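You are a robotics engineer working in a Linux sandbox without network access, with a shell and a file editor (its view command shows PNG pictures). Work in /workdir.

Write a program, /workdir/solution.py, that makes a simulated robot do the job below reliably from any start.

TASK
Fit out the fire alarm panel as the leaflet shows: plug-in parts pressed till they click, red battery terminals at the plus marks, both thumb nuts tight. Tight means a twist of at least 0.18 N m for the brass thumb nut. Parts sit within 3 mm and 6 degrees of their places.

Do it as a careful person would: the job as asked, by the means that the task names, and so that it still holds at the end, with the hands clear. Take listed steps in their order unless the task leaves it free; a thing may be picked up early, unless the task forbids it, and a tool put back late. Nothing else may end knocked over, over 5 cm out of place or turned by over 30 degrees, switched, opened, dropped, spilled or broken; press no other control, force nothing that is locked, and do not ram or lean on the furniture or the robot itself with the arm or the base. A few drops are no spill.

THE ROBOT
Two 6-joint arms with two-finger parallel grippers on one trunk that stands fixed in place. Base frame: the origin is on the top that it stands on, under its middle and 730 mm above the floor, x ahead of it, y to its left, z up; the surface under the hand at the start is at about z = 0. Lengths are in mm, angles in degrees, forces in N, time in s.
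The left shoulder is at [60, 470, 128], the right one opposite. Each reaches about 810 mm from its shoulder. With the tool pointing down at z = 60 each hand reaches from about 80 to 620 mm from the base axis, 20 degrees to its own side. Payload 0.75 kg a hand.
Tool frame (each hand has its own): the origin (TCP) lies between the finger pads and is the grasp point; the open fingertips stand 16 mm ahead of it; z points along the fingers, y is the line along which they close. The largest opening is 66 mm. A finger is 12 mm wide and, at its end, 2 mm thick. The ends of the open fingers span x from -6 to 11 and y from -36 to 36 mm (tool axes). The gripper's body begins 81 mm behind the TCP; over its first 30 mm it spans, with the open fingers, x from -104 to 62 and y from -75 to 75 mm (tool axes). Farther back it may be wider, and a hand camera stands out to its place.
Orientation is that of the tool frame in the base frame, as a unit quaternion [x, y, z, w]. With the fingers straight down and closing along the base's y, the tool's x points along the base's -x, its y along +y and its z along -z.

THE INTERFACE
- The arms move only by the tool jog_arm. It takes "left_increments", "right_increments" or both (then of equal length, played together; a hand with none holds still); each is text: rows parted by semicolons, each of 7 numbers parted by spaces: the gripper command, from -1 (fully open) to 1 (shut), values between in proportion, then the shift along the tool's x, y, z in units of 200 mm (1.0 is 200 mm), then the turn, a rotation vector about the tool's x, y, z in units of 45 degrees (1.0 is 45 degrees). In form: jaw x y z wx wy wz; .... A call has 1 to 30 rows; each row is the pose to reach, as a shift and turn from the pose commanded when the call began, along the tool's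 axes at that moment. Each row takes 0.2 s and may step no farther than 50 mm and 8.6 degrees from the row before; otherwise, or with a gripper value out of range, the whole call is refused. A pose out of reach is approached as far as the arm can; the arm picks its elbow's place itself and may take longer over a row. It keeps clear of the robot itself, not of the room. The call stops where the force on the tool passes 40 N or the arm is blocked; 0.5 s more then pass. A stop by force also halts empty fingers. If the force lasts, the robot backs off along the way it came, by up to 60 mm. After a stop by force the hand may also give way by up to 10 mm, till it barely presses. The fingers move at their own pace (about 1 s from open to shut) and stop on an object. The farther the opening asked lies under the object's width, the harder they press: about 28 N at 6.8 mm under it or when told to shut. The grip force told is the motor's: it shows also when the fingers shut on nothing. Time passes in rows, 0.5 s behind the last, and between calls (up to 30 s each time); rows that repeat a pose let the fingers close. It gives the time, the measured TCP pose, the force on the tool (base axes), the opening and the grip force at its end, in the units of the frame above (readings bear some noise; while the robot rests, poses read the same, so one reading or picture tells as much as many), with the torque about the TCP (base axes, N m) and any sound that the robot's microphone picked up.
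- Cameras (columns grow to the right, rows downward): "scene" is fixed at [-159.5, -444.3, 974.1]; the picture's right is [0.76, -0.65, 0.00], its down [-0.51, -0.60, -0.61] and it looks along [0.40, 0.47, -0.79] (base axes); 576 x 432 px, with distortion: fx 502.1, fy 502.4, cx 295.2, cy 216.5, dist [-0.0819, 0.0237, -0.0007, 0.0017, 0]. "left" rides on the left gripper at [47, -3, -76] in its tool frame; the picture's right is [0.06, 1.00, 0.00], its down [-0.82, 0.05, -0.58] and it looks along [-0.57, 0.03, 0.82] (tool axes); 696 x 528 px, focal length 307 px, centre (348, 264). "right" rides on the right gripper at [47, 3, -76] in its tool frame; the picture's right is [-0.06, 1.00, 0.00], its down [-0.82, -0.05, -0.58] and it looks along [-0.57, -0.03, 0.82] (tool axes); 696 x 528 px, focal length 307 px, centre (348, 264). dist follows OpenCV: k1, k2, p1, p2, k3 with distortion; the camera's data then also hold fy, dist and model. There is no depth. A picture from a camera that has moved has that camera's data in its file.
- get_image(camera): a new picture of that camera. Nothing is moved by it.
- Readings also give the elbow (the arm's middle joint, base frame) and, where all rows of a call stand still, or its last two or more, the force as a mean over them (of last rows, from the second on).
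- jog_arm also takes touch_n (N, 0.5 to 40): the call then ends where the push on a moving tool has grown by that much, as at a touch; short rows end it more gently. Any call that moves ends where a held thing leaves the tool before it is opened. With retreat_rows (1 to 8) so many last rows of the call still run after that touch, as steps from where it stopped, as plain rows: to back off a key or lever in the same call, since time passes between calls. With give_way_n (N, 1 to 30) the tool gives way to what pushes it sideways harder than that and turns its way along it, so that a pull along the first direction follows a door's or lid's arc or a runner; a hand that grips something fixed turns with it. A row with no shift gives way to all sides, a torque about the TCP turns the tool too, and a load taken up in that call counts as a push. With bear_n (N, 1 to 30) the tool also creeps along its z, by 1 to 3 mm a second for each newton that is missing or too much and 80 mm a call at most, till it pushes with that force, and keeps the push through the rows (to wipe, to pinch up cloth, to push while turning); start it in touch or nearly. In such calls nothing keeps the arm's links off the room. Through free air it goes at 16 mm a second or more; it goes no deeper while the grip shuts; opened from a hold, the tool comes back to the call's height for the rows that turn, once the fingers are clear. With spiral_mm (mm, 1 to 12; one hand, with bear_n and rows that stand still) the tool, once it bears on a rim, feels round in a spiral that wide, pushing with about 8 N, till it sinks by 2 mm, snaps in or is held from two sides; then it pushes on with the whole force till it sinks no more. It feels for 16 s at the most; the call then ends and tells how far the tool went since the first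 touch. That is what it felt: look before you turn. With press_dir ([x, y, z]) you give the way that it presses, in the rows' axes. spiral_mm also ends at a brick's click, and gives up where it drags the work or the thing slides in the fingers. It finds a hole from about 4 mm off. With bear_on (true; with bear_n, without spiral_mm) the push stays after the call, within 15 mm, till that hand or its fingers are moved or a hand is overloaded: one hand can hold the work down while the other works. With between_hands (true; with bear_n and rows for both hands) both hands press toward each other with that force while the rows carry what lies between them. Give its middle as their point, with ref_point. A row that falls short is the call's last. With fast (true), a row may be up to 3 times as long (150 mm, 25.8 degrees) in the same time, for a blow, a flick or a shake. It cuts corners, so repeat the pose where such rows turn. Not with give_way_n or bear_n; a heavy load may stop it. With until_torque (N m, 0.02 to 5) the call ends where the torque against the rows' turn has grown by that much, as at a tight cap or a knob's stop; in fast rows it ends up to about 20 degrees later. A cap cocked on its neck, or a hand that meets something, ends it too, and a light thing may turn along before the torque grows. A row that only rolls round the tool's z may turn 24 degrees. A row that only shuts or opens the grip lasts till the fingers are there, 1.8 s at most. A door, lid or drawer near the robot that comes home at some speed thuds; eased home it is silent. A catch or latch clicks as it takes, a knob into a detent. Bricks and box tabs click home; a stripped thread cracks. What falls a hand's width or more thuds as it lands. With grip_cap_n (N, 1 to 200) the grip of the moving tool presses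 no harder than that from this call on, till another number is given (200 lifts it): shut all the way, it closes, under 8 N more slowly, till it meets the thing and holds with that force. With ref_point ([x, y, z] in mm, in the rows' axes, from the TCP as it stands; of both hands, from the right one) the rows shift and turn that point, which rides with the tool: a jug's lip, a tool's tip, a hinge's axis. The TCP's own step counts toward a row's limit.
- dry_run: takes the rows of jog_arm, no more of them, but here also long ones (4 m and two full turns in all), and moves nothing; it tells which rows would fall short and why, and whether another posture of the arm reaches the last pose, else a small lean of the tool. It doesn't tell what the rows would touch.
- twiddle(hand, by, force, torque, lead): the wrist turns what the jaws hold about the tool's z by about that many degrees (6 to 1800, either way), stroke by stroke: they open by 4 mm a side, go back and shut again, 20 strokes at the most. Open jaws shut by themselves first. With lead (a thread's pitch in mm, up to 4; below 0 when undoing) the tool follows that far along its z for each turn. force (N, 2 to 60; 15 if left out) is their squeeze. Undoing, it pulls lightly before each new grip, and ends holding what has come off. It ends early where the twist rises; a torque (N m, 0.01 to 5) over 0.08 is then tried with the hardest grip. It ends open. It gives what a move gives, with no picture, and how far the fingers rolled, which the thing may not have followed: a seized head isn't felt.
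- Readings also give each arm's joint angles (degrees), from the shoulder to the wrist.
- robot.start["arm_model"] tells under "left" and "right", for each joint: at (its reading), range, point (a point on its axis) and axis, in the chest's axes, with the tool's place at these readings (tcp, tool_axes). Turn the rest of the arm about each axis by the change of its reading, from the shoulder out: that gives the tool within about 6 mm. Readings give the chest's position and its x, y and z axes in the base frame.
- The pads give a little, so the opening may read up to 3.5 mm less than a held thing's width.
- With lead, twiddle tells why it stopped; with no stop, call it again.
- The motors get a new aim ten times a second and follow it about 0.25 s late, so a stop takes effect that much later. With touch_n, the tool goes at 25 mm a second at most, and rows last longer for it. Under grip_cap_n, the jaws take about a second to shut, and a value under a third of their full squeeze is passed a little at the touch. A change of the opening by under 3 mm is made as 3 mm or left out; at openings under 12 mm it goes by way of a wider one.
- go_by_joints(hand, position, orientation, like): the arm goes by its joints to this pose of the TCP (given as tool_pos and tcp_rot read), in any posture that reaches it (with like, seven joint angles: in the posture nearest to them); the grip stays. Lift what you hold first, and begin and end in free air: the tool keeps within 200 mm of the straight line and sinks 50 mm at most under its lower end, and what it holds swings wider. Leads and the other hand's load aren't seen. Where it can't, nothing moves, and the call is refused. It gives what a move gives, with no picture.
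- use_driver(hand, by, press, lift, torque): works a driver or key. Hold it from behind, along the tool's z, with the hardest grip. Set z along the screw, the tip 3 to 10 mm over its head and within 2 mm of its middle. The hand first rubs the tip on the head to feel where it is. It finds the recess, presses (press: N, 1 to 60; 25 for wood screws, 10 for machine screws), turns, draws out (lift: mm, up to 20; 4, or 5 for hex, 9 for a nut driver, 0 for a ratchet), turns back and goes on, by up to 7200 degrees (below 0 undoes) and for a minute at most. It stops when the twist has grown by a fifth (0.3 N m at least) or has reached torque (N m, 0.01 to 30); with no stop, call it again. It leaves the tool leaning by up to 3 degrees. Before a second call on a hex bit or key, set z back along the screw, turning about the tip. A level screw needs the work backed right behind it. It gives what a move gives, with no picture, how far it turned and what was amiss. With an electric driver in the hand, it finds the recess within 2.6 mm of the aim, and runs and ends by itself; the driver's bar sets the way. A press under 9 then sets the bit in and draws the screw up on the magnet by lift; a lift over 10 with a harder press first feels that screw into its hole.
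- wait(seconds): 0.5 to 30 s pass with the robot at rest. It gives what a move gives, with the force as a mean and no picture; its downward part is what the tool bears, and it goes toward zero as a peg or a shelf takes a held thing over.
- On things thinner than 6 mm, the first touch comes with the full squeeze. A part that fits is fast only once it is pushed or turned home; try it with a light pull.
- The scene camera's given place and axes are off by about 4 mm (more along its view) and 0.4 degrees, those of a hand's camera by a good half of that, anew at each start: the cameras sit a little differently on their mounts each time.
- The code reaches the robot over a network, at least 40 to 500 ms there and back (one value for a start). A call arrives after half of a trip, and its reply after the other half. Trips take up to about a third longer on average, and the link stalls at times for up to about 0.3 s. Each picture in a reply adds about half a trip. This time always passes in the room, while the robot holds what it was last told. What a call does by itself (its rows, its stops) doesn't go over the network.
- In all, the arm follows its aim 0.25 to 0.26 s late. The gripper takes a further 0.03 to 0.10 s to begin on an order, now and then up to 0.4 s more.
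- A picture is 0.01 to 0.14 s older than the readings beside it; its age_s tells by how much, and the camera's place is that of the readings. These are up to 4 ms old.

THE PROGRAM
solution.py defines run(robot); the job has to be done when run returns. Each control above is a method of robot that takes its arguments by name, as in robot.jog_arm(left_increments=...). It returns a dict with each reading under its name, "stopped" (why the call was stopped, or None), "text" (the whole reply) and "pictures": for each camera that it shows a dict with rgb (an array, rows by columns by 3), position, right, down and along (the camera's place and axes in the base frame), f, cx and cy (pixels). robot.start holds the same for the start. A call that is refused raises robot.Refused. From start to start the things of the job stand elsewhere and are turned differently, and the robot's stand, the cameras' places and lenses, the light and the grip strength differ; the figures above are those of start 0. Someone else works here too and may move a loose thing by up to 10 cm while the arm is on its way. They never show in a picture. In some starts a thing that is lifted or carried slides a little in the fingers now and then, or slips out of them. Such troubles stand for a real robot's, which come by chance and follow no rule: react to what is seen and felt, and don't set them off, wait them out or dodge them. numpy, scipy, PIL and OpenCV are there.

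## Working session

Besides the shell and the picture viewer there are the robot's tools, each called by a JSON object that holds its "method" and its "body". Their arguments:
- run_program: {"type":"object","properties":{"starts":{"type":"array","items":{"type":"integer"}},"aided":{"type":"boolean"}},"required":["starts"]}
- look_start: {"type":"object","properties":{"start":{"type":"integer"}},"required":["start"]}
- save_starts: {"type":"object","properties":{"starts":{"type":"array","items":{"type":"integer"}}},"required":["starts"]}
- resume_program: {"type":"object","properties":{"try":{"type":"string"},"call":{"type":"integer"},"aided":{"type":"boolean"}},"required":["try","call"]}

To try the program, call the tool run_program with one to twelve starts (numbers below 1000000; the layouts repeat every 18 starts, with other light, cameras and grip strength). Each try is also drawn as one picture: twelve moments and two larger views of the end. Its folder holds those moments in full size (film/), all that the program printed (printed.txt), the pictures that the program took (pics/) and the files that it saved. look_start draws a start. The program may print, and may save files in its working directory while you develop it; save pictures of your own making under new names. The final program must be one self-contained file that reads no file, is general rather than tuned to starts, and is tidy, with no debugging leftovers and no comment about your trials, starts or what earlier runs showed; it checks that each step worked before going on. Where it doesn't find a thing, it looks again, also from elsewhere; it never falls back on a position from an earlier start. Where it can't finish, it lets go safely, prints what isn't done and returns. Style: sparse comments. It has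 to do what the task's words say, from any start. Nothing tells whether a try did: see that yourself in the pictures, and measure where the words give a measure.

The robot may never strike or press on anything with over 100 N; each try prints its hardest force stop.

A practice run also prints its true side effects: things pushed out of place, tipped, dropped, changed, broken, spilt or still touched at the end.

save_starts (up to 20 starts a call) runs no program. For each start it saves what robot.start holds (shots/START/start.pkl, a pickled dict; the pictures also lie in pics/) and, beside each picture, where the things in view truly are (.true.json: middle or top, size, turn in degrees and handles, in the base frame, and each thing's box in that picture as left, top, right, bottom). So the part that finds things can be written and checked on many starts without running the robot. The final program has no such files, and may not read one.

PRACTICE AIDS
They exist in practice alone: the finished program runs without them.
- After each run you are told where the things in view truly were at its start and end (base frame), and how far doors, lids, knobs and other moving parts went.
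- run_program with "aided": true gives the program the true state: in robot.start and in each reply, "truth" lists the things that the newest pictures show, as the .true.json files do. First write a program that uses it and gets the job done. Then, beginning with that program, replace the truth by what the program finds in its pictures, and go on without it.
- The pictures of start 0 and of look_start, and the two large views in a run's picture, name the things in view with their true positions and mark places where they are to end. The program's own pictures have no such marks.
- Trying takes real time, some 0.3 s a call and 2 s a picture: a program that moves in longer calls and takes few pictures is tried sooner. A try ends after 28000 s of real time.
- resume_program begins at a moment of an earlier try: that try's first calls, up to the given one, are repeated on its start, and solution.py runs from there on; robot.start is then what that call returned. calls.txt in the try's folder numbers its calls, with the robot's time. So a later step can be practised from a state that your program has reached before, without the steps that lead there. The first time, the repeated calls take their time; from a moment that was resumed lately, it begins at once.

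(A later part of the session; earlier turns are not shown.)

```bash
cd /workdir; cat src/30_arm.py src/60_setup.py dev/main_survey.py dev/build.sh dev/mont.py
```

```text
# ---------------------------------------------------------------- the arms

UPPER_ARM, ELBOW_CRANK, FOREARM, HAND = 305.9, 11.27, 300.0, 199.7
JOINT_LOW = np.array([-120, -95, 19, -100, 12, -170.0])
JOINT_HIGH = np.array([120, 68, 168, 100, 122, 170.0])


def gravity_load(q):
    """Roughly how hard gravity turns each joint."""
    forearm = turn('y', q[1] + q[2])
    wrist = forearm @ turn('z', q[3])
    moment = np.cross((wrist @ turn('y', q[4]))[:3, 2], [0, 0, -1])
    elbow = forearm[0, 2] + 0.15 * moment[1]
    shoulder = elbow + 1.3 * np.sin(np.radians(q[1] + ELBOW_CRANK))
    return np.array([0, shoulder, elbow, moment @ forearm[:3, 2], moment @ wrist[:3, 1], 0])


class Arm:
    """One arm. Joint vectors are as read; `errors` (offsets, flex, camera mount) turn them into true poses."""

    def __init__(self, robot, side):
        self.robot, self.side, self.sign = robot, side, -1 if side == 'left' else 1
        model = robot.start['arm_model'][side]
        self.shoulder = np.array(robot.start['chest position']) + model['point'][1]
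        self.errors, self.base = np.zeros(16), np.eye(4)
        self.slack, self.opening, self.q = np.zeros(6), 66.0, np.zeros(6)
        self.read(robot.start)
        tool = pose(np.array(model['tool_axes']).T, robot.start[side + '_tool_pos'])
        self.stated_mount = inv(tool) @ self.stated_camera(robot.start['pictures'][side])

    def read(self, reply):
        side = self.side
        DBG['time'] = reply['time_s']; DBG['calls'] += 1  # DBG
        stated = pose(Rotation.from_quat(reply[side + '_tcp_rot']).as_matrix(), reply[side + '_tool_pos'])
        self.q = self.inverse(stated)
        self.gap, self.force = reply[side + '_finger_gap'], np.array(reply[side + '_contact_force'])
        self.text, self.stopped = reply['text'], reply['stopped']
        return reply

    @staticmethod
    def stated_camera(picture):
        axes = np.array([picture['right'], picture['down'], picture['along']]).T
        return pose(Rotation.from_matrix(axes).as_matrix(), picture['position'])

    def forward(self, q):
        elbow = shift(*self.shoulder) @ turn('z', self.sign * q[0]) @ turn('y', q[1] + ELBOW_CRANK) @ shift(z=UPPER_ARM)
        wrist = elbow @ turn('y', q[2] - ELBOW_CRANK) @ shift(z=FOREARM) @ turn('z', self.sign * q[3])
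        return wrist @ turn('y', q[4]) @ turn('z', self.sign * q[5]) @ shift(z=HAND)

    def inverse(self, T):
        w = T[:3, 3] - HAND * T[:3, 2] - self.shoulder
        reach = np.clip(size(w), 10, UPPER_ARM + FOREARM - 1e-6)
        bend = np.degrees(np.arccos((reach ** 2 - UPPER_ARM ** 2 - FOREARM ** 2) / (2 * UPPER_ARM * FOREARM)))
        lift = np.degrees(np.arctan2(size(w[:2]), w[2])
                          - np.arccos((reach ** 2 + UPPER_ARM ** 2 - FOREARM ** 2) / (2 * reach * UPPER_ARM)))
        M = (turn('z', heading(w)) @ turn('y', lift + bend)).T[:3, :3] @ T[:3, :3]
        return np.array([self.sign * heading(w), lift - ELBOW_CRANK, bend + ELBOW_CRANK, self.sign * heading(M[:, 2]),
                         np.degrees(np.arccos(np.clip(M[2, 2], -1, 1))), self.sign * heading([-M[2, 0], M[2, 1]])])

    @staticmethod
    def bend(q, errors):
        return errors[:6] + np.r_[0, errors[6:10], 0] * gravity_load(q)

    def tool(self, q=None):
        q = self.q if q is None else q
        return self.base @ self.forward(q + self.bend(q, self.errors))

    def mount(self):
        return nudge(self.stated_mount, self.errors[10:])

    def aim(self, T):
        q = self.inverse(inv(self.base) @ T)
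        return q - self.bend(q - self.errors[:6], self.errors)

    def margin(self, T):
        """Degrees left to the nearest joint limit at this pose."""
        q = self.aim(T)
        return float(min((q - JOINT_LOW).min(), (JOINT_HIGH - q).min()))

    def look(self):
        picture = self.robot.get_image(camera=self.side)['pictures'][self.side]
        DBG['calls'] += 1  # DBG
        q = self.inverse(self.stated_camera(picture) @ inv(self.stated_mount))
        view = View(picture, self.tool(q) @ self.mount(), self.mount(), self.gap)
        view.arm, view.q = self, q
        view.index = len(DBG['pics']); DBG['pics'].append(dict(pic=picture, side=self.side, q=q, gap=self.gap, camera=view.camera, mount=view.mount, base=self.base, time=DBG['time'], call=DBG['calls']))  # DBG
        return view

    def command(self, q, slack):
        """The pose to ask for so that the joints, which sag and stick, come to rest at q."""
        load = gravity_load(q)[1]
        sag = np.array([0, 0.75 * load - 0.5, 0, 0, 0, 0])
        friction = np.array([0.1, 0.25 + 0.27 * abs(load), 0.45, 0.15, 0.22, 0.17])
        return self.forward(q - sag + friction * slack)

    def jog(self, rows, **options):
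        jaw = np.clip(1 - self.opening / 33, -1, 1)
        text = '; '.join(' '.join('%.5f' % v for v in (jaw, *row[:3] / 200, *row[3:] / 45)) for row in rows)
        return self.read(self.robot.jog_arm(**{self.side + '_increments': text}, **options))

    def follow(self, stations, step=30.0, rest=0, **options):
        """Moves through joint vectors; tells whether nothing stopped the arm."""
        path, last = [], self.q
        for q in stations:
            change = offset(self.forward(q), self.forward(last))
            count = int(max(size(change[:3]) / step, size(change[3:]) / 6.5, np.abs(q - last).max() / 6.5)) + 1
            path += [last + (q - last) * k / count for k in range(1, count + 1)]
            last = q
        path += [last] * rest
        while path:
            origin, last, rows = inv(self.command(self.q, self.slack)), self.q, [np.zeros(6)]
            while path and len(rows) <= 30:
                slack = np.clip(self.slack + (path[0] - last) / 0.08, -1, 1)
                row = offset(origin @ self.command(path[0], slack), np.eye(4))
                stride = offset(nudge(np.eye(4), row), nudge(np.eye(4), rows[-1]))
                if size(stride[:3]) > 48 or size(stride[3:]) > 8.3:
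                    path.insert(0, (last + path[0]) / 2)
                    continue
                if size(row[3:]) > 170:
                    break
                self.slack, last = slack, path.pop(0)
                rows.append(row)
            self.jog(rows[1:], **options)
            if self.stopped:
                log('   stopped:', self.stopped)  # DBG
                return False
        return True

    def straight(self, start, goal):
        change = offset(goal, start)
        count = int(max(size(change[:3]) / 25, size(change[3:]) / 6)) + 1
        return [self.aim(nudge(start, change * k / count)) for k in range(1, count + 1)]

    def slide(self, goal, **options):
        return self.follow(self.straight(self.tool(), goal), **options)

    def settle(self, goal, mm=0.7, degrees=0.5, tries=4):
        """Corrects the pose in small moves till the readings agree with the goal."""
        for _ in range(tries):
            miss = offset(goal, self.tool())
            log('      settle', miss)  # DBG
            if size(miss[:3]) < mm and size(miss[3:]) < degrees:
                return True
            self.slide(goal)
        return False

    def set_jaws(self, opening, **options):
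        self.opening = opening
        return self.jog([np.zeros(6)], **options)


class Calibration:
    """Finds where the panel stands and the arms' errors from the hand cameras' views of panel and fingers."""

    ARM_SPREAD = np.r_[2, 1.5, 1.5, 4, 2, 2, [0.4] * 4, 2.5, 2.5, 4, [0.3] * 3]
    SPREAD = np.r_[60, 60, 2.5, 10, ARM_SPREAD, ARM_SPREAD]
    NOISE = np.r_[[0.45] * 3, [0.1] * 3]

    def __init__(self, arms):
        self.arms, self.sightings, self.mounts = arms, [], {}
        self.start_at(np.zeros(3), 0)

    def start_at(self, place, yaw):
        self.guess = np.r_[place[:2], 0, yaw, np.zeros(32)]
        self.values, self.covariance = self.guess.copy(), np.diag(self.SPREAD ** 2)
        self.publish()

    def columns(self, arm):
        return np.r_[0:4, np.arange(16) + 4 + 16 * self.arms.index(arm)]

    @staticmethod
    def base(values):
        return inv(shift(*values[:3]) @ turn('z', values[3]))

    def publish(self):
        for arm in self.arms:
            arm.base, arm.errors = self.base(self.values), self.values[self.columns(arm)[4:]]

    def camera(self, arm, q, own):
        return self.base(own) @ arm.forward(q + arm.bend(q, own[4:])) @ nudge(arm.stated_mount, own[14:])

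    def linearised(self, arm, q):
        own = self.values[self.columns(arm)]
        camera, J = self.camera(arm, q, own), np.zeros((6, len(self.values)))
        for column, step in zip(self.columns(arm), np.eye(len(own)) * 0.01):
            J[:, column] = offset(self.camera(arm, q, own + step), camera) / 0.01
        return camera, J

    @staticmethod
    def lever(camera):
        """Turns a twist about the camera into the same motion about the work frame's origin."""
        L = np.eye(6)
        L[:3, 3:] = np.radians(np.cross(camera[:3, 3], np.eye(3)).T)
        return L

    def spread(self, view):
        """The covariance of the panel's apparent pose in this view."""
        camera, J = self.linearised(view.arm, view.q)
        L = self.lever(camera)
        return L @ (J @ self.covariance @ J.T + np.diag(self.NOISE ** 2)) @ L.T

    def add_panel(self, view, fit):
        camera = inv(fit.pose) @ view.camera
        L = self.lever(view.camera)
        noise = np.linalg.inv(L.T @ fit.information @ L + 1e-4 * np.eye(6)) + np.diag(self.NOISE ** 2)
        self.sightings.append([view.arm, view.q, camera, np.linalg.inv(noise), None])
        self.solve()

    def add_fingers(self, arm, place):
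        self.mounts[arm] = place - arm.stated_mount[:3, 3]
        self.solve()

    def solve(self):
        for _ in range(2):
            H = np.diag(self.SPREAD ** -2.0)
            wish = H @ self.guess
            for arm, place in self.mounts.items():
                columns, weight = self.columns(arm)[14:17], np.array([0.5, 0.3, 0.5]) ** -2
                H[columns, columns] += weight
                wish[columns] += weight * place
            for sighting in self.sightings:
                arm, q, seen, weight, linear = sighting
                if linear is None or np.abs(linear[0] - self.values).max() > 0.5:
                    camera, J = self.linearised(arm, q)
                    linear = sighting[4] = self.values, J, offset(seen, camera) + J @ self.values
                H += linear[1].T @ weight @ linear[1]
                wish += linear[1].T @ weight @ linear[2]
            self.covariance = np.linalg.inv(H)
            self.values = self.covariance @ wish
        self.publish()


# ---------------------------------------------------------------- getting one's bearings

class Bench:
    """The two arms, and what they know of the panel and their own errors."""

    def __init__(self, robot):
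        self.robot = robot
        self.arms = self.left, self.right = Arm(robot, 'left'), Arm(robot, 'right')
        self.calibration = Calibration(self.arms)
        self.panel = Model(panel_solids())

    def rest_pose(self, arm):
        return arm.base @ pointing((260, -arm.sign * 440, 210))

    def measure_fingers(self, view):
        def outline(points, steps, sides):
            chosen = (sides.min(1) < 0) & (points[:, 2] > -9)
            return chosen, chosen

        model, tool = Model(finger_solids(view.gap, 1)), view.camera @ inv(view.mount)
        free, view.free = view.free, np.ones_like(view.free)
        guess = best_of(model, view, [tool @ shift(z=z) for z in (0, -4, 4)], 20, 4)
        fit = Fit(model, view, guess, [3, 3, 3, 0.05, 0.05, 0.05], (8, 5, 3, 2, 2), 3, choose=outline)
        view.free = free
        log('fingers', view.arm.side, fit.share, fit.count, (inv(fit.pose) @ view.camera)[:3, 3] - view.arm.stated_mount[:3, 3])  # DBG
        if fit.share > 0.6:
            self.calibration.add_fingers(view.arm, (inv(fit.pose) @ view.camera)[:3, 3])
        return fit.share > 0.6

    def board_in(self, view):
        """The middle and yaw of the green circuit board, and whether all of it shows."""
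        rgb = cv2.GaussianBlur(view.image, (0, 0), 1.2) + 4
        green = (rgb[..., 1] > 1.3 * rgb[..., 0]) & (rgb[..., 1] > 1.1 * rgb[..., 2]) & view.free
        green = cv2.morphologyEx(green.astype(np.uint8), cv2.MORPH_CLOSE, np.ones((7, 7), np.uint8))
        outlines = cv2.findContours(green, cv2.RETR_EXTERNAL, cv2.CHAIN_APPROX_NONE)[0]
        outlines = [view.at_height(o[:, 0], BOARD_TOP)[:, :2].astype(np.float32) for o in outlines]
        outlines = [o for o in outlines if 4000 < cv2.contourArea(o) < 50000 and np.abs(o).max() < 900]
        if not outlines:
            return None
        middle, sides, yaw = cv2.minAreaRect(max(outlines, key=cv2.contourArea))
        log('board', middle, sides, yaw)  # DBG
        return np.array([*middle, BOARD_TOP]), wrap(yaw, 90), 165 < min(sides) and max(sides) < 215

    def find_panel(self):
        arm = self.left
        spots = [np.array([x, y, 0.0]) for x, y in ((380, 100), (380, 250), (300, 0), (250, 200), (450, 0))]
        for _ in range(9):
            if not spots:
                break
            x, y, _ = spots.pop(0)
            goal = pointing((np.clip(x - 45, 200, 400), max(y, 60), 300), 0, -3)
            arm.follow([arm.aim(goal)])
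            view = arm.look()
            board = self.board_in(view)
            if board is None:
                continue
            middle, yaw, whole = board
            if whole:
                guess = shift(*middle[:2]) @ turn('z', yaw) @ shift(y=-60)
                tries = [guess @ shift(z=z) @ turn('z', a) for z in (0, -12, 12) for a in (0, -2, 2)]
                fit = Fit(self.panel, view, best_of(self.panel, view, tries, 14), [30, 30, 30, 5, 5, 5],
                          (10, 7, 5, 3, 2, 2), 8)
                log('first fit', fit.share, fit.count)  # DBG
                if fit.share > 0.55:
                    self.calibration.start_at(fit.pose[:3, 3], heading(fit.pose[:3, 0]))
                    view.camera = arm.base @ view.camera
                    fit.pose, fit.information = arm.base @ fit.pose, np.diag(1 / np.r_[[1.0] * 3, [0.3] * 3] ** 2)
                    self.calibration.add_panel(view, fit)
                    return
            if size(middle[:2] - [x, y]) > 15:
                spots.insert(0, middle)
        raise Trouble('the panel was not found')

    def sight_panel(self, view, model=None, choose=None):
        """Corrects the view's pose by the panel in it, and learns from that."""
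        model, spread = model or self.panel, self.calibration.spread(view)
        guess, doubt = np.eye(4), np.sqrt(spread.diagonal())
        if doubt[:3].max() > 3.5:
            tries = [shift(z=z) @ turn('z', a) for z in (0, -7, 7) for a in (0, -2, 2, -4, 4)]
            guess = best_of(model, view, tries, 44 if doubt[:3].max() > 9 else 16)
        reaches = (10, 7, 5, 3, 2, 2) if doubt[:3].max() > 3.5 else (5, 4, 3, 2, 2)
        fit = Fit(model, view, guess, 9 * spread, reaches, 8, choose=choose)
        log('   panel', view.index, view.arm.side, '%.2f' % fit.share, fit.count, 'doubt', doubt[:3], 'cam', offset(inv(fit.pose) @ view.camera, view.camera))  # DBG
        if fit.share < 0.55 or fit.count < 120:
            return False
        self.calibration.add_panel(view, fit)
        view.camera = inv(fit.pose) @ view.camera
        DBG['pics'][view.index]['seen'] = view.camera  # DBG
        return True

    def calibrate(self):
        self.right.follow([self.right.aim(self.rest_pose(self.right))])
        self.find_panel()
        for arm in self.arms:
            side = -arm.sign
            for x, y, z, yaw, lean in ((-20, 110, 190, 0, -15), (-30, 130, 150, -70, -30), (-40, 120, 140, 50, -35),
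                                       (-130, 130, 130, -10, 25), (-30, 140, 130, -150, -20)):
                goal = pointing((x, side * y + 10, z), side * yaw, lean)
                while arm.margin(goal) < 2 and abs(goal[1, 3]) < 260:
                    goal = shift(-6, side * 10) @ goal
                arm.follow([arm.aim(goal)])
                self.sight_panel(arm.look())
            arm.follow([arm.aim(self.rest_pose(arm))])
            self.measure_fingers(arm.look())
        log('calibration', self.calibration.values)  # DBG


def run(robot):
    DBG['file']=open('log.txt','w')
    try:
        b=Bench(robot); b.calibrate()
        for arm,ys in ((b.left,(600,450,300,150)),(b.right,(-440,-290,-140))):
            for y in ys:
                g=arm.base@pointing((330,y,270),arm.sign*90,0); arm.follow([arm.aim(g)]); arm.settle(g); arm.look()
            arm.follow([arm.aim(b.rest_pose(arm))])
        DBG['cal']=b.calibration.values
        for p in DBG['pics']:
            a=b.left if p['side']=='left' else b.right; p['final']=a.tool(p['q'])@a.mount(); p['fmount']=a.mount(); p['fbase']=a.base
    finally:
        DBG.pop('file').close(); DBG['file']=None; pickle.dump(DBG,open('dbg.pkl','wb'))
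#!/bin/bash
# build.sh main.py  -> solution.py with debug lines
cat /workdir/src/*.py $1 > /workdir/solution.py; python3 -m py_compile /workdir/solution.py
import sys,cv2,numpy as np
# mont.py out cols scale [r] [crop x0,y0,x1,y1] files...
out,cols,sc=sys.argv[1],int(sys.argv[2]),float(sys.argv[3]); a=sys.argv[4:]
r=False;crop=None
if a[0]=='r': r=True;a=a[1:]
if a[0]=='crop': crop=[int(v) for v in a[1].split(',')];a=a[2:]
ims=[]
for f in a:
    im=cv2.imread(f)
    if crop: im=im[crop[1]:crop[3],crop[0]:crop[2]]
    if r: im=im[::-1,::-1]
    im=cv2.resize(im,None,fx=sc,fy=sc,interpolation=cv2.INTER_CUBIC if sc>1 else cv2.INTER_AREA)
    cv2.putText(im,f.split('/')[-1][:-4],(3,12),0,.42,(0,255,255),1)
    ims.append(im)
h=max(i.shape[0] for i in ims);w=max(i.shape[1] for i in ims)
ims=[cv2.copyMakeBorder(i,0,h-i.shape[0],0,w-i.shape[1],0) for i in ims]
while len(ims)%cols: ims.append(ims[0]*0)
cv2.imwrite(out,np.vstack([np.hstack(ims[i:i+cols]) for i in range(0,len(ims),cols)]))
```

```bash
cd /workdir; cat runs/006_start0/log.txt; echo; cat runs/006_start1/log.txt; echo; cat runs/006_start2/log.txt; ls runs/006_start0 runs/006_start0/pics; python3 dev/mont.py /tmp/m.png 3 0.6 r runs/006_start0/pics/*left*.png runs/006_start1/pics/*left*.png
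```

```text
5/5 board (430.25262451171875, 124.7917709350586) (139.76803588867188, 186.32876586914062) 1.8055590391159058
7/7 board (430.360107421875, 125.80319213867188) (124.38080596923828, 182.90846252441406) 0.8035145998001099
10/9 board (406.8363952636719, 136.32421875) (178.35780334472656, 172.31524658203125) 88.39759063720703
10/9 first fit 0.44040150564617314 797
14/11 board (451.7779541015625, 127.66960144042969) (184.1324462890625, 89.01717376708984) 89.77970886230469
16/13 board (432.21234130859375, 125.05709075927734) (122.66664123535156, 182.81314086914062) 2.054596424102783
18/15 board (431.9955139160156, 124.98336791992188) (123.91690063476562, 183.04530334472656) 1.9534484148025513
21/17 board (433.947021484375, 124.66824340820312) (146.21730041503906, 191.29623413085938) 0.36198198795318604
24/19 board (430.2153625488281, 126.07792663574219) (123.71470642089844, 182.84959411621094) 0.3702075481414795
28/21 board (421.86309814453125, 136.77093505859375) (162.46009826660156, 186.27896118164062) 87.77973175048828

6/5 board (436.4324645996094, 86.72850799560547) (184.02346801757812, 131.70806884765625) 88.28820037841797
8/7 board (433.62164306640625, 85.7726821899414) (125.8278579711914, 181.2541961669922) 0.3084924817085266
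11/9 board (397.8461608886719, 102.44557189941406) (167.82803344726562, 170.6487579345703) 86.67916107177734
11/9 first fit 0.5189340813464236 713
15/11 board (433.6121826171875, 88.73448181152344) (182.33773803710938, 125.67990112304688) 87.43922424316406
16/13 board (433.37432861328125, 85.209228515625) (182.84388732910156, 130.47901916503906) 89.02143859863281
19/15 board (448.34466552734375, 63.82469177246094) (183.595703125, 200.46006774902344) 0.391475111246109
19/15 first fit 0.34375 512
21/17 board (432.3174133300781, 86.14917755126953) (126.07560729980469, 181.32467651367188) 0.278519868850708
23/19 board (434.0487976074219, 83.34900665283203) (182.04112243652344, 129.9145965576172) 89.06861114501953
26/21 board (423.52392578125, 119.49712371826172) (116.55061340332031, 187.1279754638672) 84.34601593017578

6/5 board (401.021484375, 74.69099426269531) (179.5585479736328, 188.10513305664062) 1.4070919752120972
6/5 first fit 0.9052369077306733 802
8/7    panel 1 left 0.80 1009 doubt [2.16 2.03 1.86] cam [-1.6   0.47  0.61 -0.37  0.07 -0.19]
11/9    panel 2 left 0.81 815 doubt [3.63 3.36 1.24] cam [-1.27 -1.54 -0.59 -0.3   0.23  0.16]
16/11    panel 3 left 0.79 938 doubt [1.98 2.12 1.7 ] cam [-0.95 -0.55 -1.71 -0.05  0.3  -0.28]
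20/13    panel 4 left 0.89 825 doubt [1.65 1.35 1.78] cam [-1.24 -0.35  2.3  -0.22 -0.11 -0.29]
26/15    panel 5 left 0.89 899 doubt [1.05 1.3  0.76] cam [ 1.07  0.69  0.96  0.06  0.1  -0.06]
32/17 fingers left 0.8926174496644296 149 [-2.54 -1.11  3.23]
35/19    panel 7 right 0.83 1038 doubt [32.58 27.2  20.46] cam [-4.52 -5.24  2.96 -0.4  -0.34 -1.14]
40/21    panel 8 right 0.89 785 doubt [3.74 3.47 1.23] cam [ 1.48 -0.29 -0.46  0.2  -0.23  0.2 ]
46/23    panel 9 right 0.81 1103 doubt [2.01 1.86 1.57] cam [ 1.79 -0.12  0.53 -0.24  0.39 -0.  ]
49/25    panel 10 right 0.84 796 doubt [1.72 1.26 1.61] cam [-0.07 -0.06  1.08  0.47  0.08  0.19]
55/27    panel 11 right 0.93 821 doubt [1.06 1.33 0.7 ] cam [ 0.42  0.83  0.27 -0.1   0.17 -0.01]
61/29 fingers right 1.0 136 [ 0.35 -1.13 -2.87]
61/29 calibration [389.67  -2.07   2.49  -0.07  -0.81  -0.5    0.03   2.98  -0.19  -2.42   0.1   -0.06   0.01  -0.07  -2.28  -0.43   3.8    0.1   -0.21  -0.48  -0.01  -0.5    0.35  -0.1   -0.06   0.97   0.06  -0.01
   0.    -0.31   1.07  -1.08  -2.24   0.17  -0.16   0.  ]
66/30       settle [ 0.5   0.11  1.79  0.35 -0.16 -0.08]
67/31       settle [-0.38 -0.5  -0.12  0.17  0.17 -0.07]
68/33       settle [ 0.44 -1.16  0.74 -0.39 -0.17 -0.06]
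69/34       settle [ 1.07  0.35 -0.28 -0.31  0.05 -0.13]
70/35       settle [-0.5   1.04  0.38  0.42  0.03  0.35]
71/36       settle [-0.77 -0.77 -1.01 -0.15  0.07 -0.29]
74/39       settle [ 0.14  0.05  0.05 -0.12 -0.01  0.27]
76/41       settle [ 1.75  2.06 -1.7  -0.19 -0.    0.07]
77/42       settle [ 0.66 -0.77  0.08 -0.01  0.01 -0.05]
78/43       settle [-0.35 -0.28  0.1  -0.01  0.18  0.03]
85/46       settle [-0.5   0.6   0.96 -0.   -0.07  0.35]
86/47       settle [-0.7   1.   -0.74  0.08  0.17  0.02]
87/48       settle [ 0.3   0.01  0.16  0.   -0.24  0.19]
89/50       settle [-0.53 -2.04  0.13 -0.    0.34 -0.3 ]
90/51       settle [ 0.77 -0.73  0.23  0.32  0.02 -0.14]
90/52       settle [-0.12  1.95 -2.16 -0.25  0.26  0.02]
91/53       settle [-0.12  0.45  0.63  0.08 -0.07  0.51]
94/56       settle [ 3.15 -0.8   0.06 -0.03 -0.01 -0.13]
95/57       settle [-1.14 -0.01 -1.06 -0.03 -0.01  0.12]
96/58       settle [-1.35  0.39 -0.56  0.29  0.48 -0.13]
97/59       settle [ 0.86 -0.51  2.55  0.14 -0.34 -0.13]
runs/006_start0:
calls.txt
dbg.pkl
film
film.png
log.txt
pics
printed.txt
solution.py

runs/006_start0/pics:
000_left.json
000_left.png
000_right.json
000_right.png
000_scene.json
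000_scene.png
003_left.json
003_left.png
006_left.json
006_left.png
009_left.json
009_left.png
011_left.json
011_left.png
014_left.json
014_left.png
016_left.json
016_left.png
018_left.json
018_left.png
021_left.json
021_left.png
024_left.json
024_left.png
```

View /workdir/start0/pics/000_scene.png

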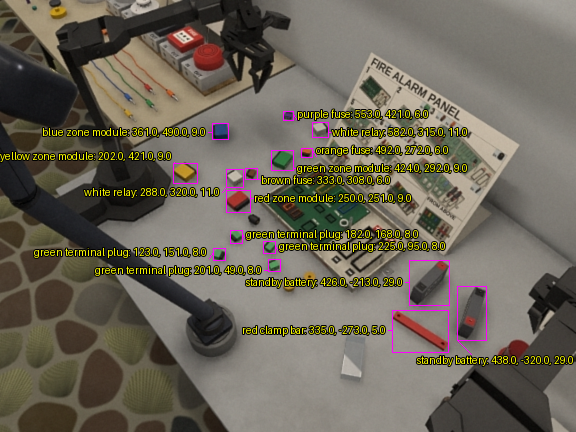

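View /tmp/m.png

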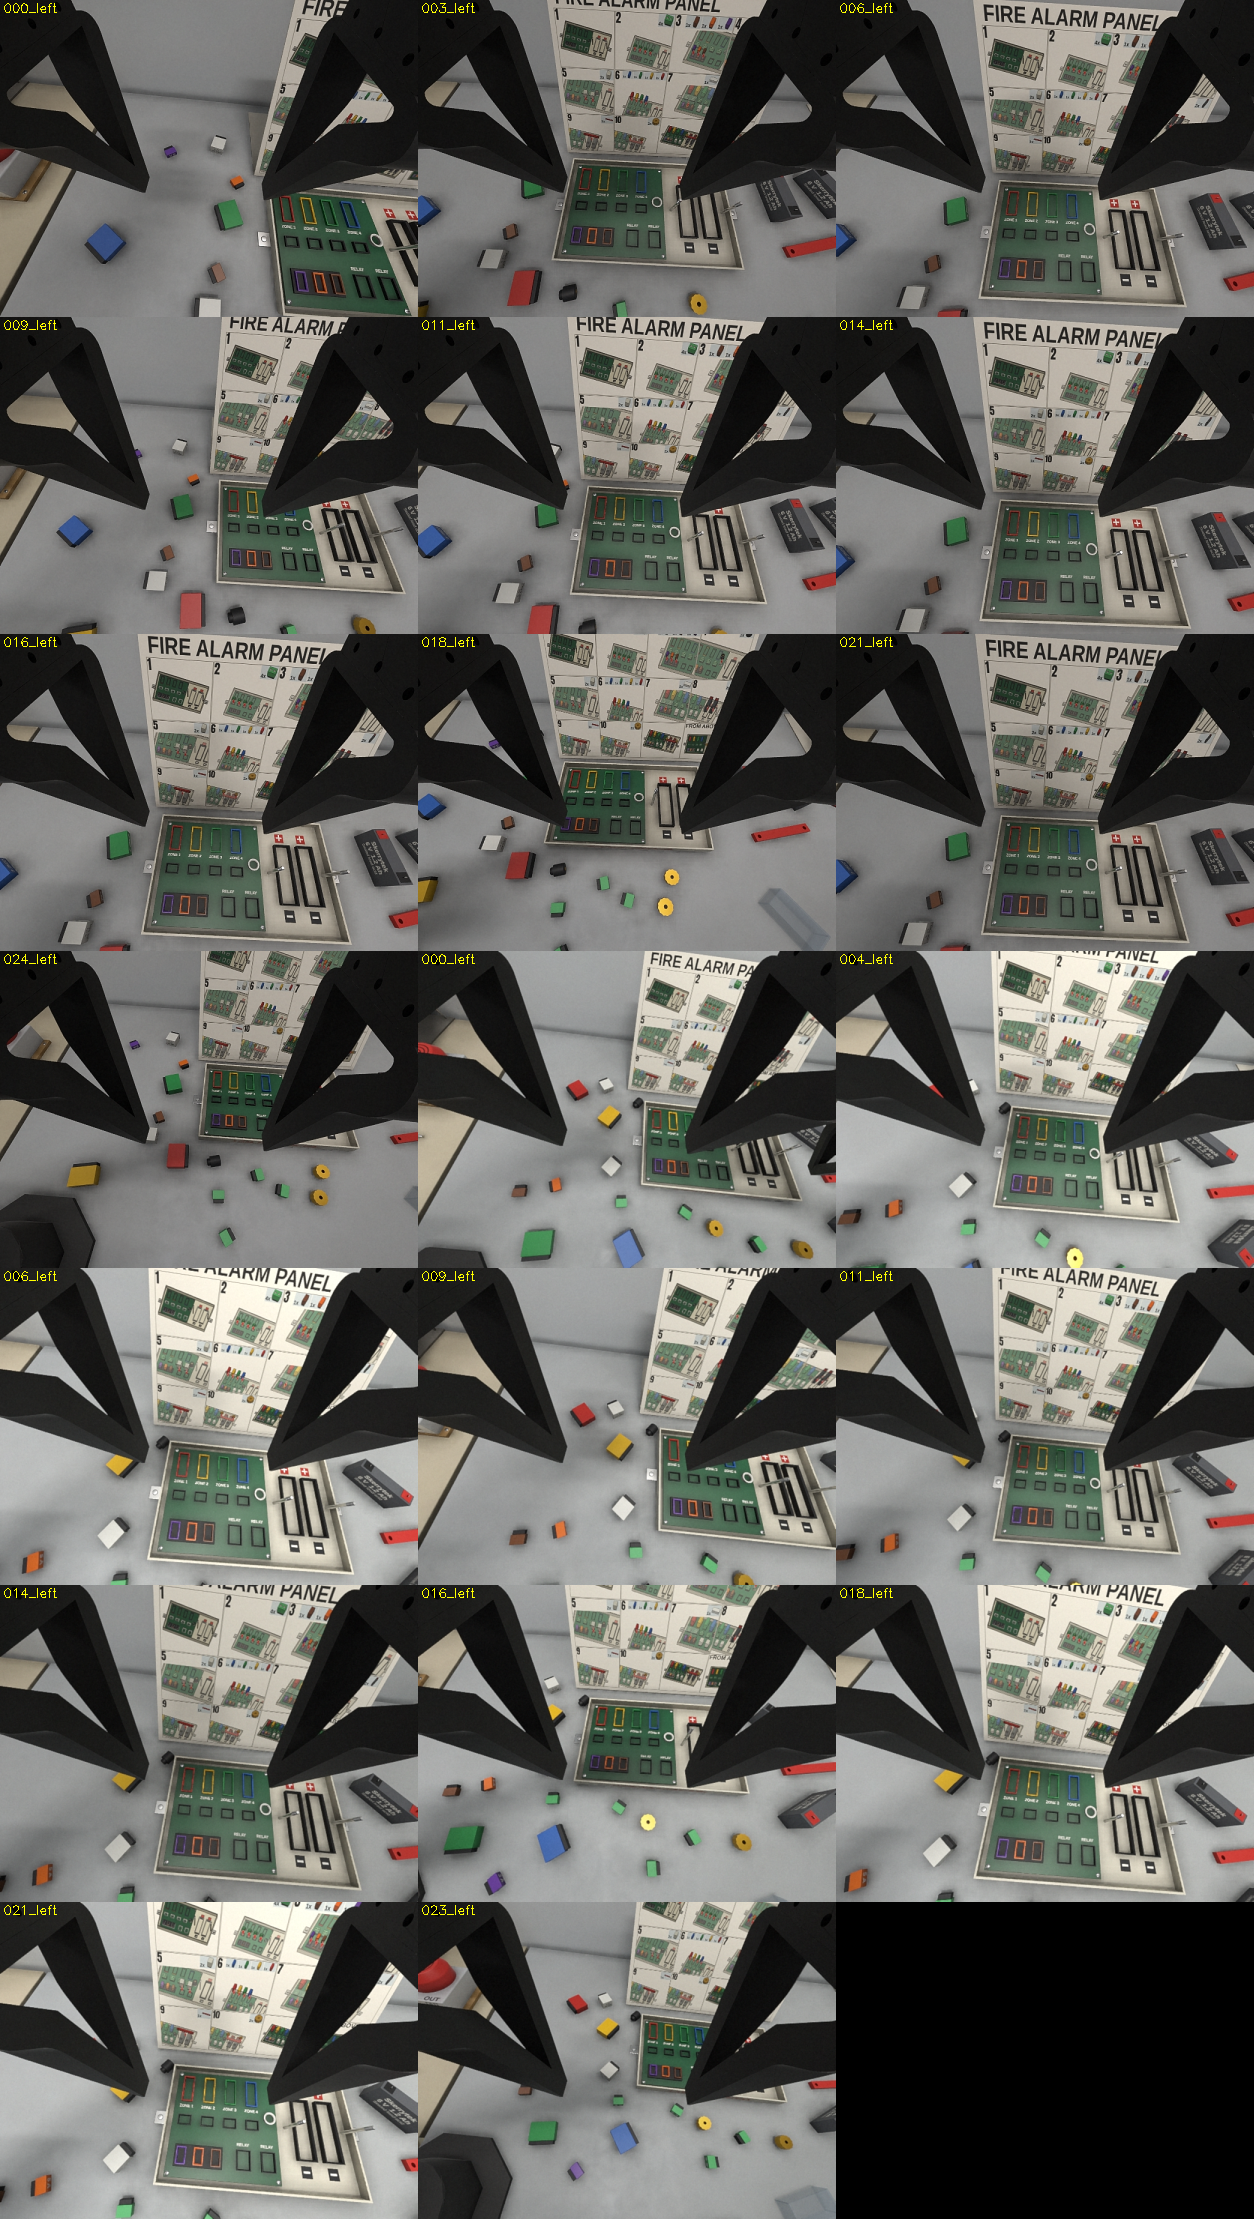

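```bash
cd /workdir; cat dev/util.py; cat > /tmp/a.py <<'E'
import cv2,numpy as np,glob
fs=sorted(glob.glob('runs/006_start0/pics/00[36]*left*.png')+glob.glob('runs/006_start1/pics/0[02][146]*left*.png'))
out=[]
for f in fs:
    im=cv2.imread(f)[::-1,::-1,::-1].astype(np.float32)
    b=cv2.GaussianBlur(im,(0,0),1.2)+4
    g=(b[...,1]-(b[...,0]+b[...,2])/2)/b.mean(2)
    out.append(np.hstack([im[...,::-1],cv2.applyColorMap(np.clip(g*400,0,255).astype(np.uint8),cv2.COLORMAP_JET)]))
    print(f,np.median(im[:,:].reshape(-1,3),0))
cv2.imwrite('/tmp/m.png',cv2.resize(np.vstack(out[:4]),None,fx=.7,fy=.7,interpolation=cv2.INTER_AREA))
E
python3 /tmp/a.py
```

```text
import numpy as np, cv2, json, pickle
def ray(p,uv):
    uv=np.asarray(uv,float).reshape(-1,1,2)
    K=np.array([[p['f'],0,p['cx']],[0,p.get('fy',p['f']),p['cy']],[0,0,1]])
    n=cv2.undistortPoints(uv,K,np.array(p.get('dist',[0]*5),float)).reshape(-1,2)
    return n[:,:1]*np.array(p['right'])+n[:,1:]*np.array(p['down'])+np.array(p['along'])
def onz(p,uv,z):
    d=ray(p,uv); o=np.array(p['position'])
    return o+d*((z-o[2])/d[:,2:])
def camRT(p): return np.array([p['right'],p['down'],p['along']]).T, np.array(p['position'],float)
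def proj(R,t,X,f=307.3,c=(348,264)):
    Y=(np.asarray(X,float)-t)@R
    return Y[...,:2]/Y[...,2:]*f+np.array(c)
def pics(run): return [l for l in pickle.load(open(f'/workdir/runs/{run}/log.pkl','rb')) if l['kind']=='pic']
runs/006_start0/pics/003_left.png [96. 95. 89.]
runs/006_start0/pics/006_left.png [100. 100.  93.]
runs/006_start1/pics/004_left.png [149. 150. 142.]
runs/006_start1/pics/006_left.png [148. 148. 138.]
runs/006_start1/pics/021_left.png [145. 147. 137.][ WARN:0@0.335] global loadsave.cpp:1063 imwrite_ Unsupported depth image for selected encoder is fallbacked to CV_8U.
```

View /tmp/m.png

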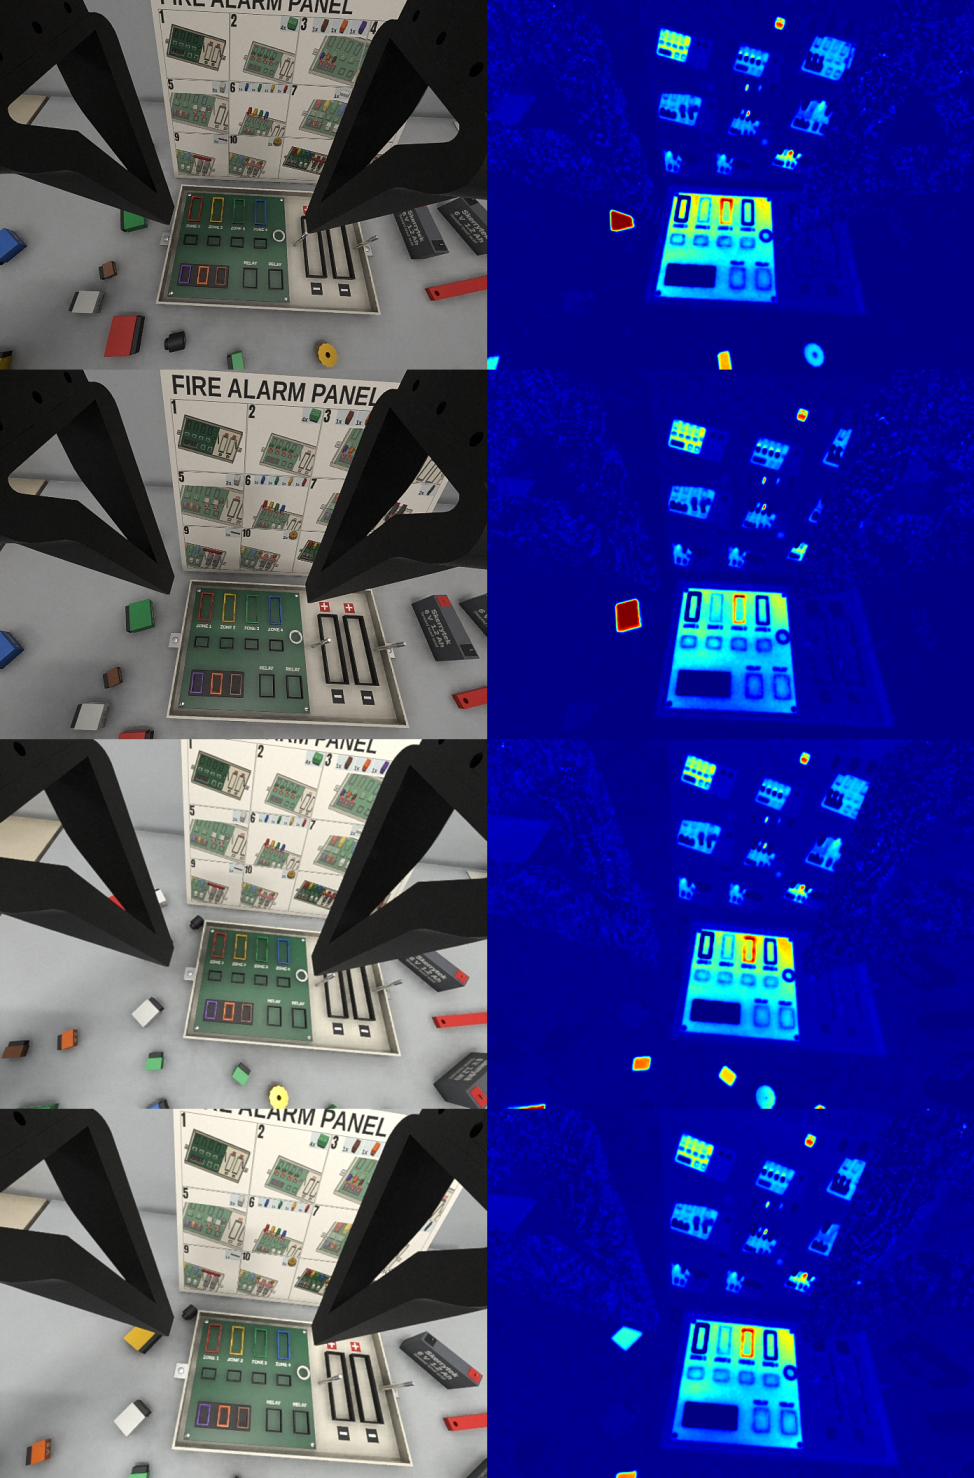

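```bash
cd /workdir; ls runs/006_start2/pics/*.png | tail -8; python3 dev/mont.py /tmp/m.png 2 1 r $(ls runs/006_start2/pics/*.png | tail -7)
```

```text
runs/006_start2/pics/036_right.png
runs/006_start2/pics/040_left.png
runs/006_start2/pics/047_left.png
runs/006_start2/pics/049_left.png
runs/006_start2/pics/054_left.png
runs/006_start2/pics/060_right.png
runs/006_start2/pics/067_right.png
runs/006_start2/pics/074_right.png
```

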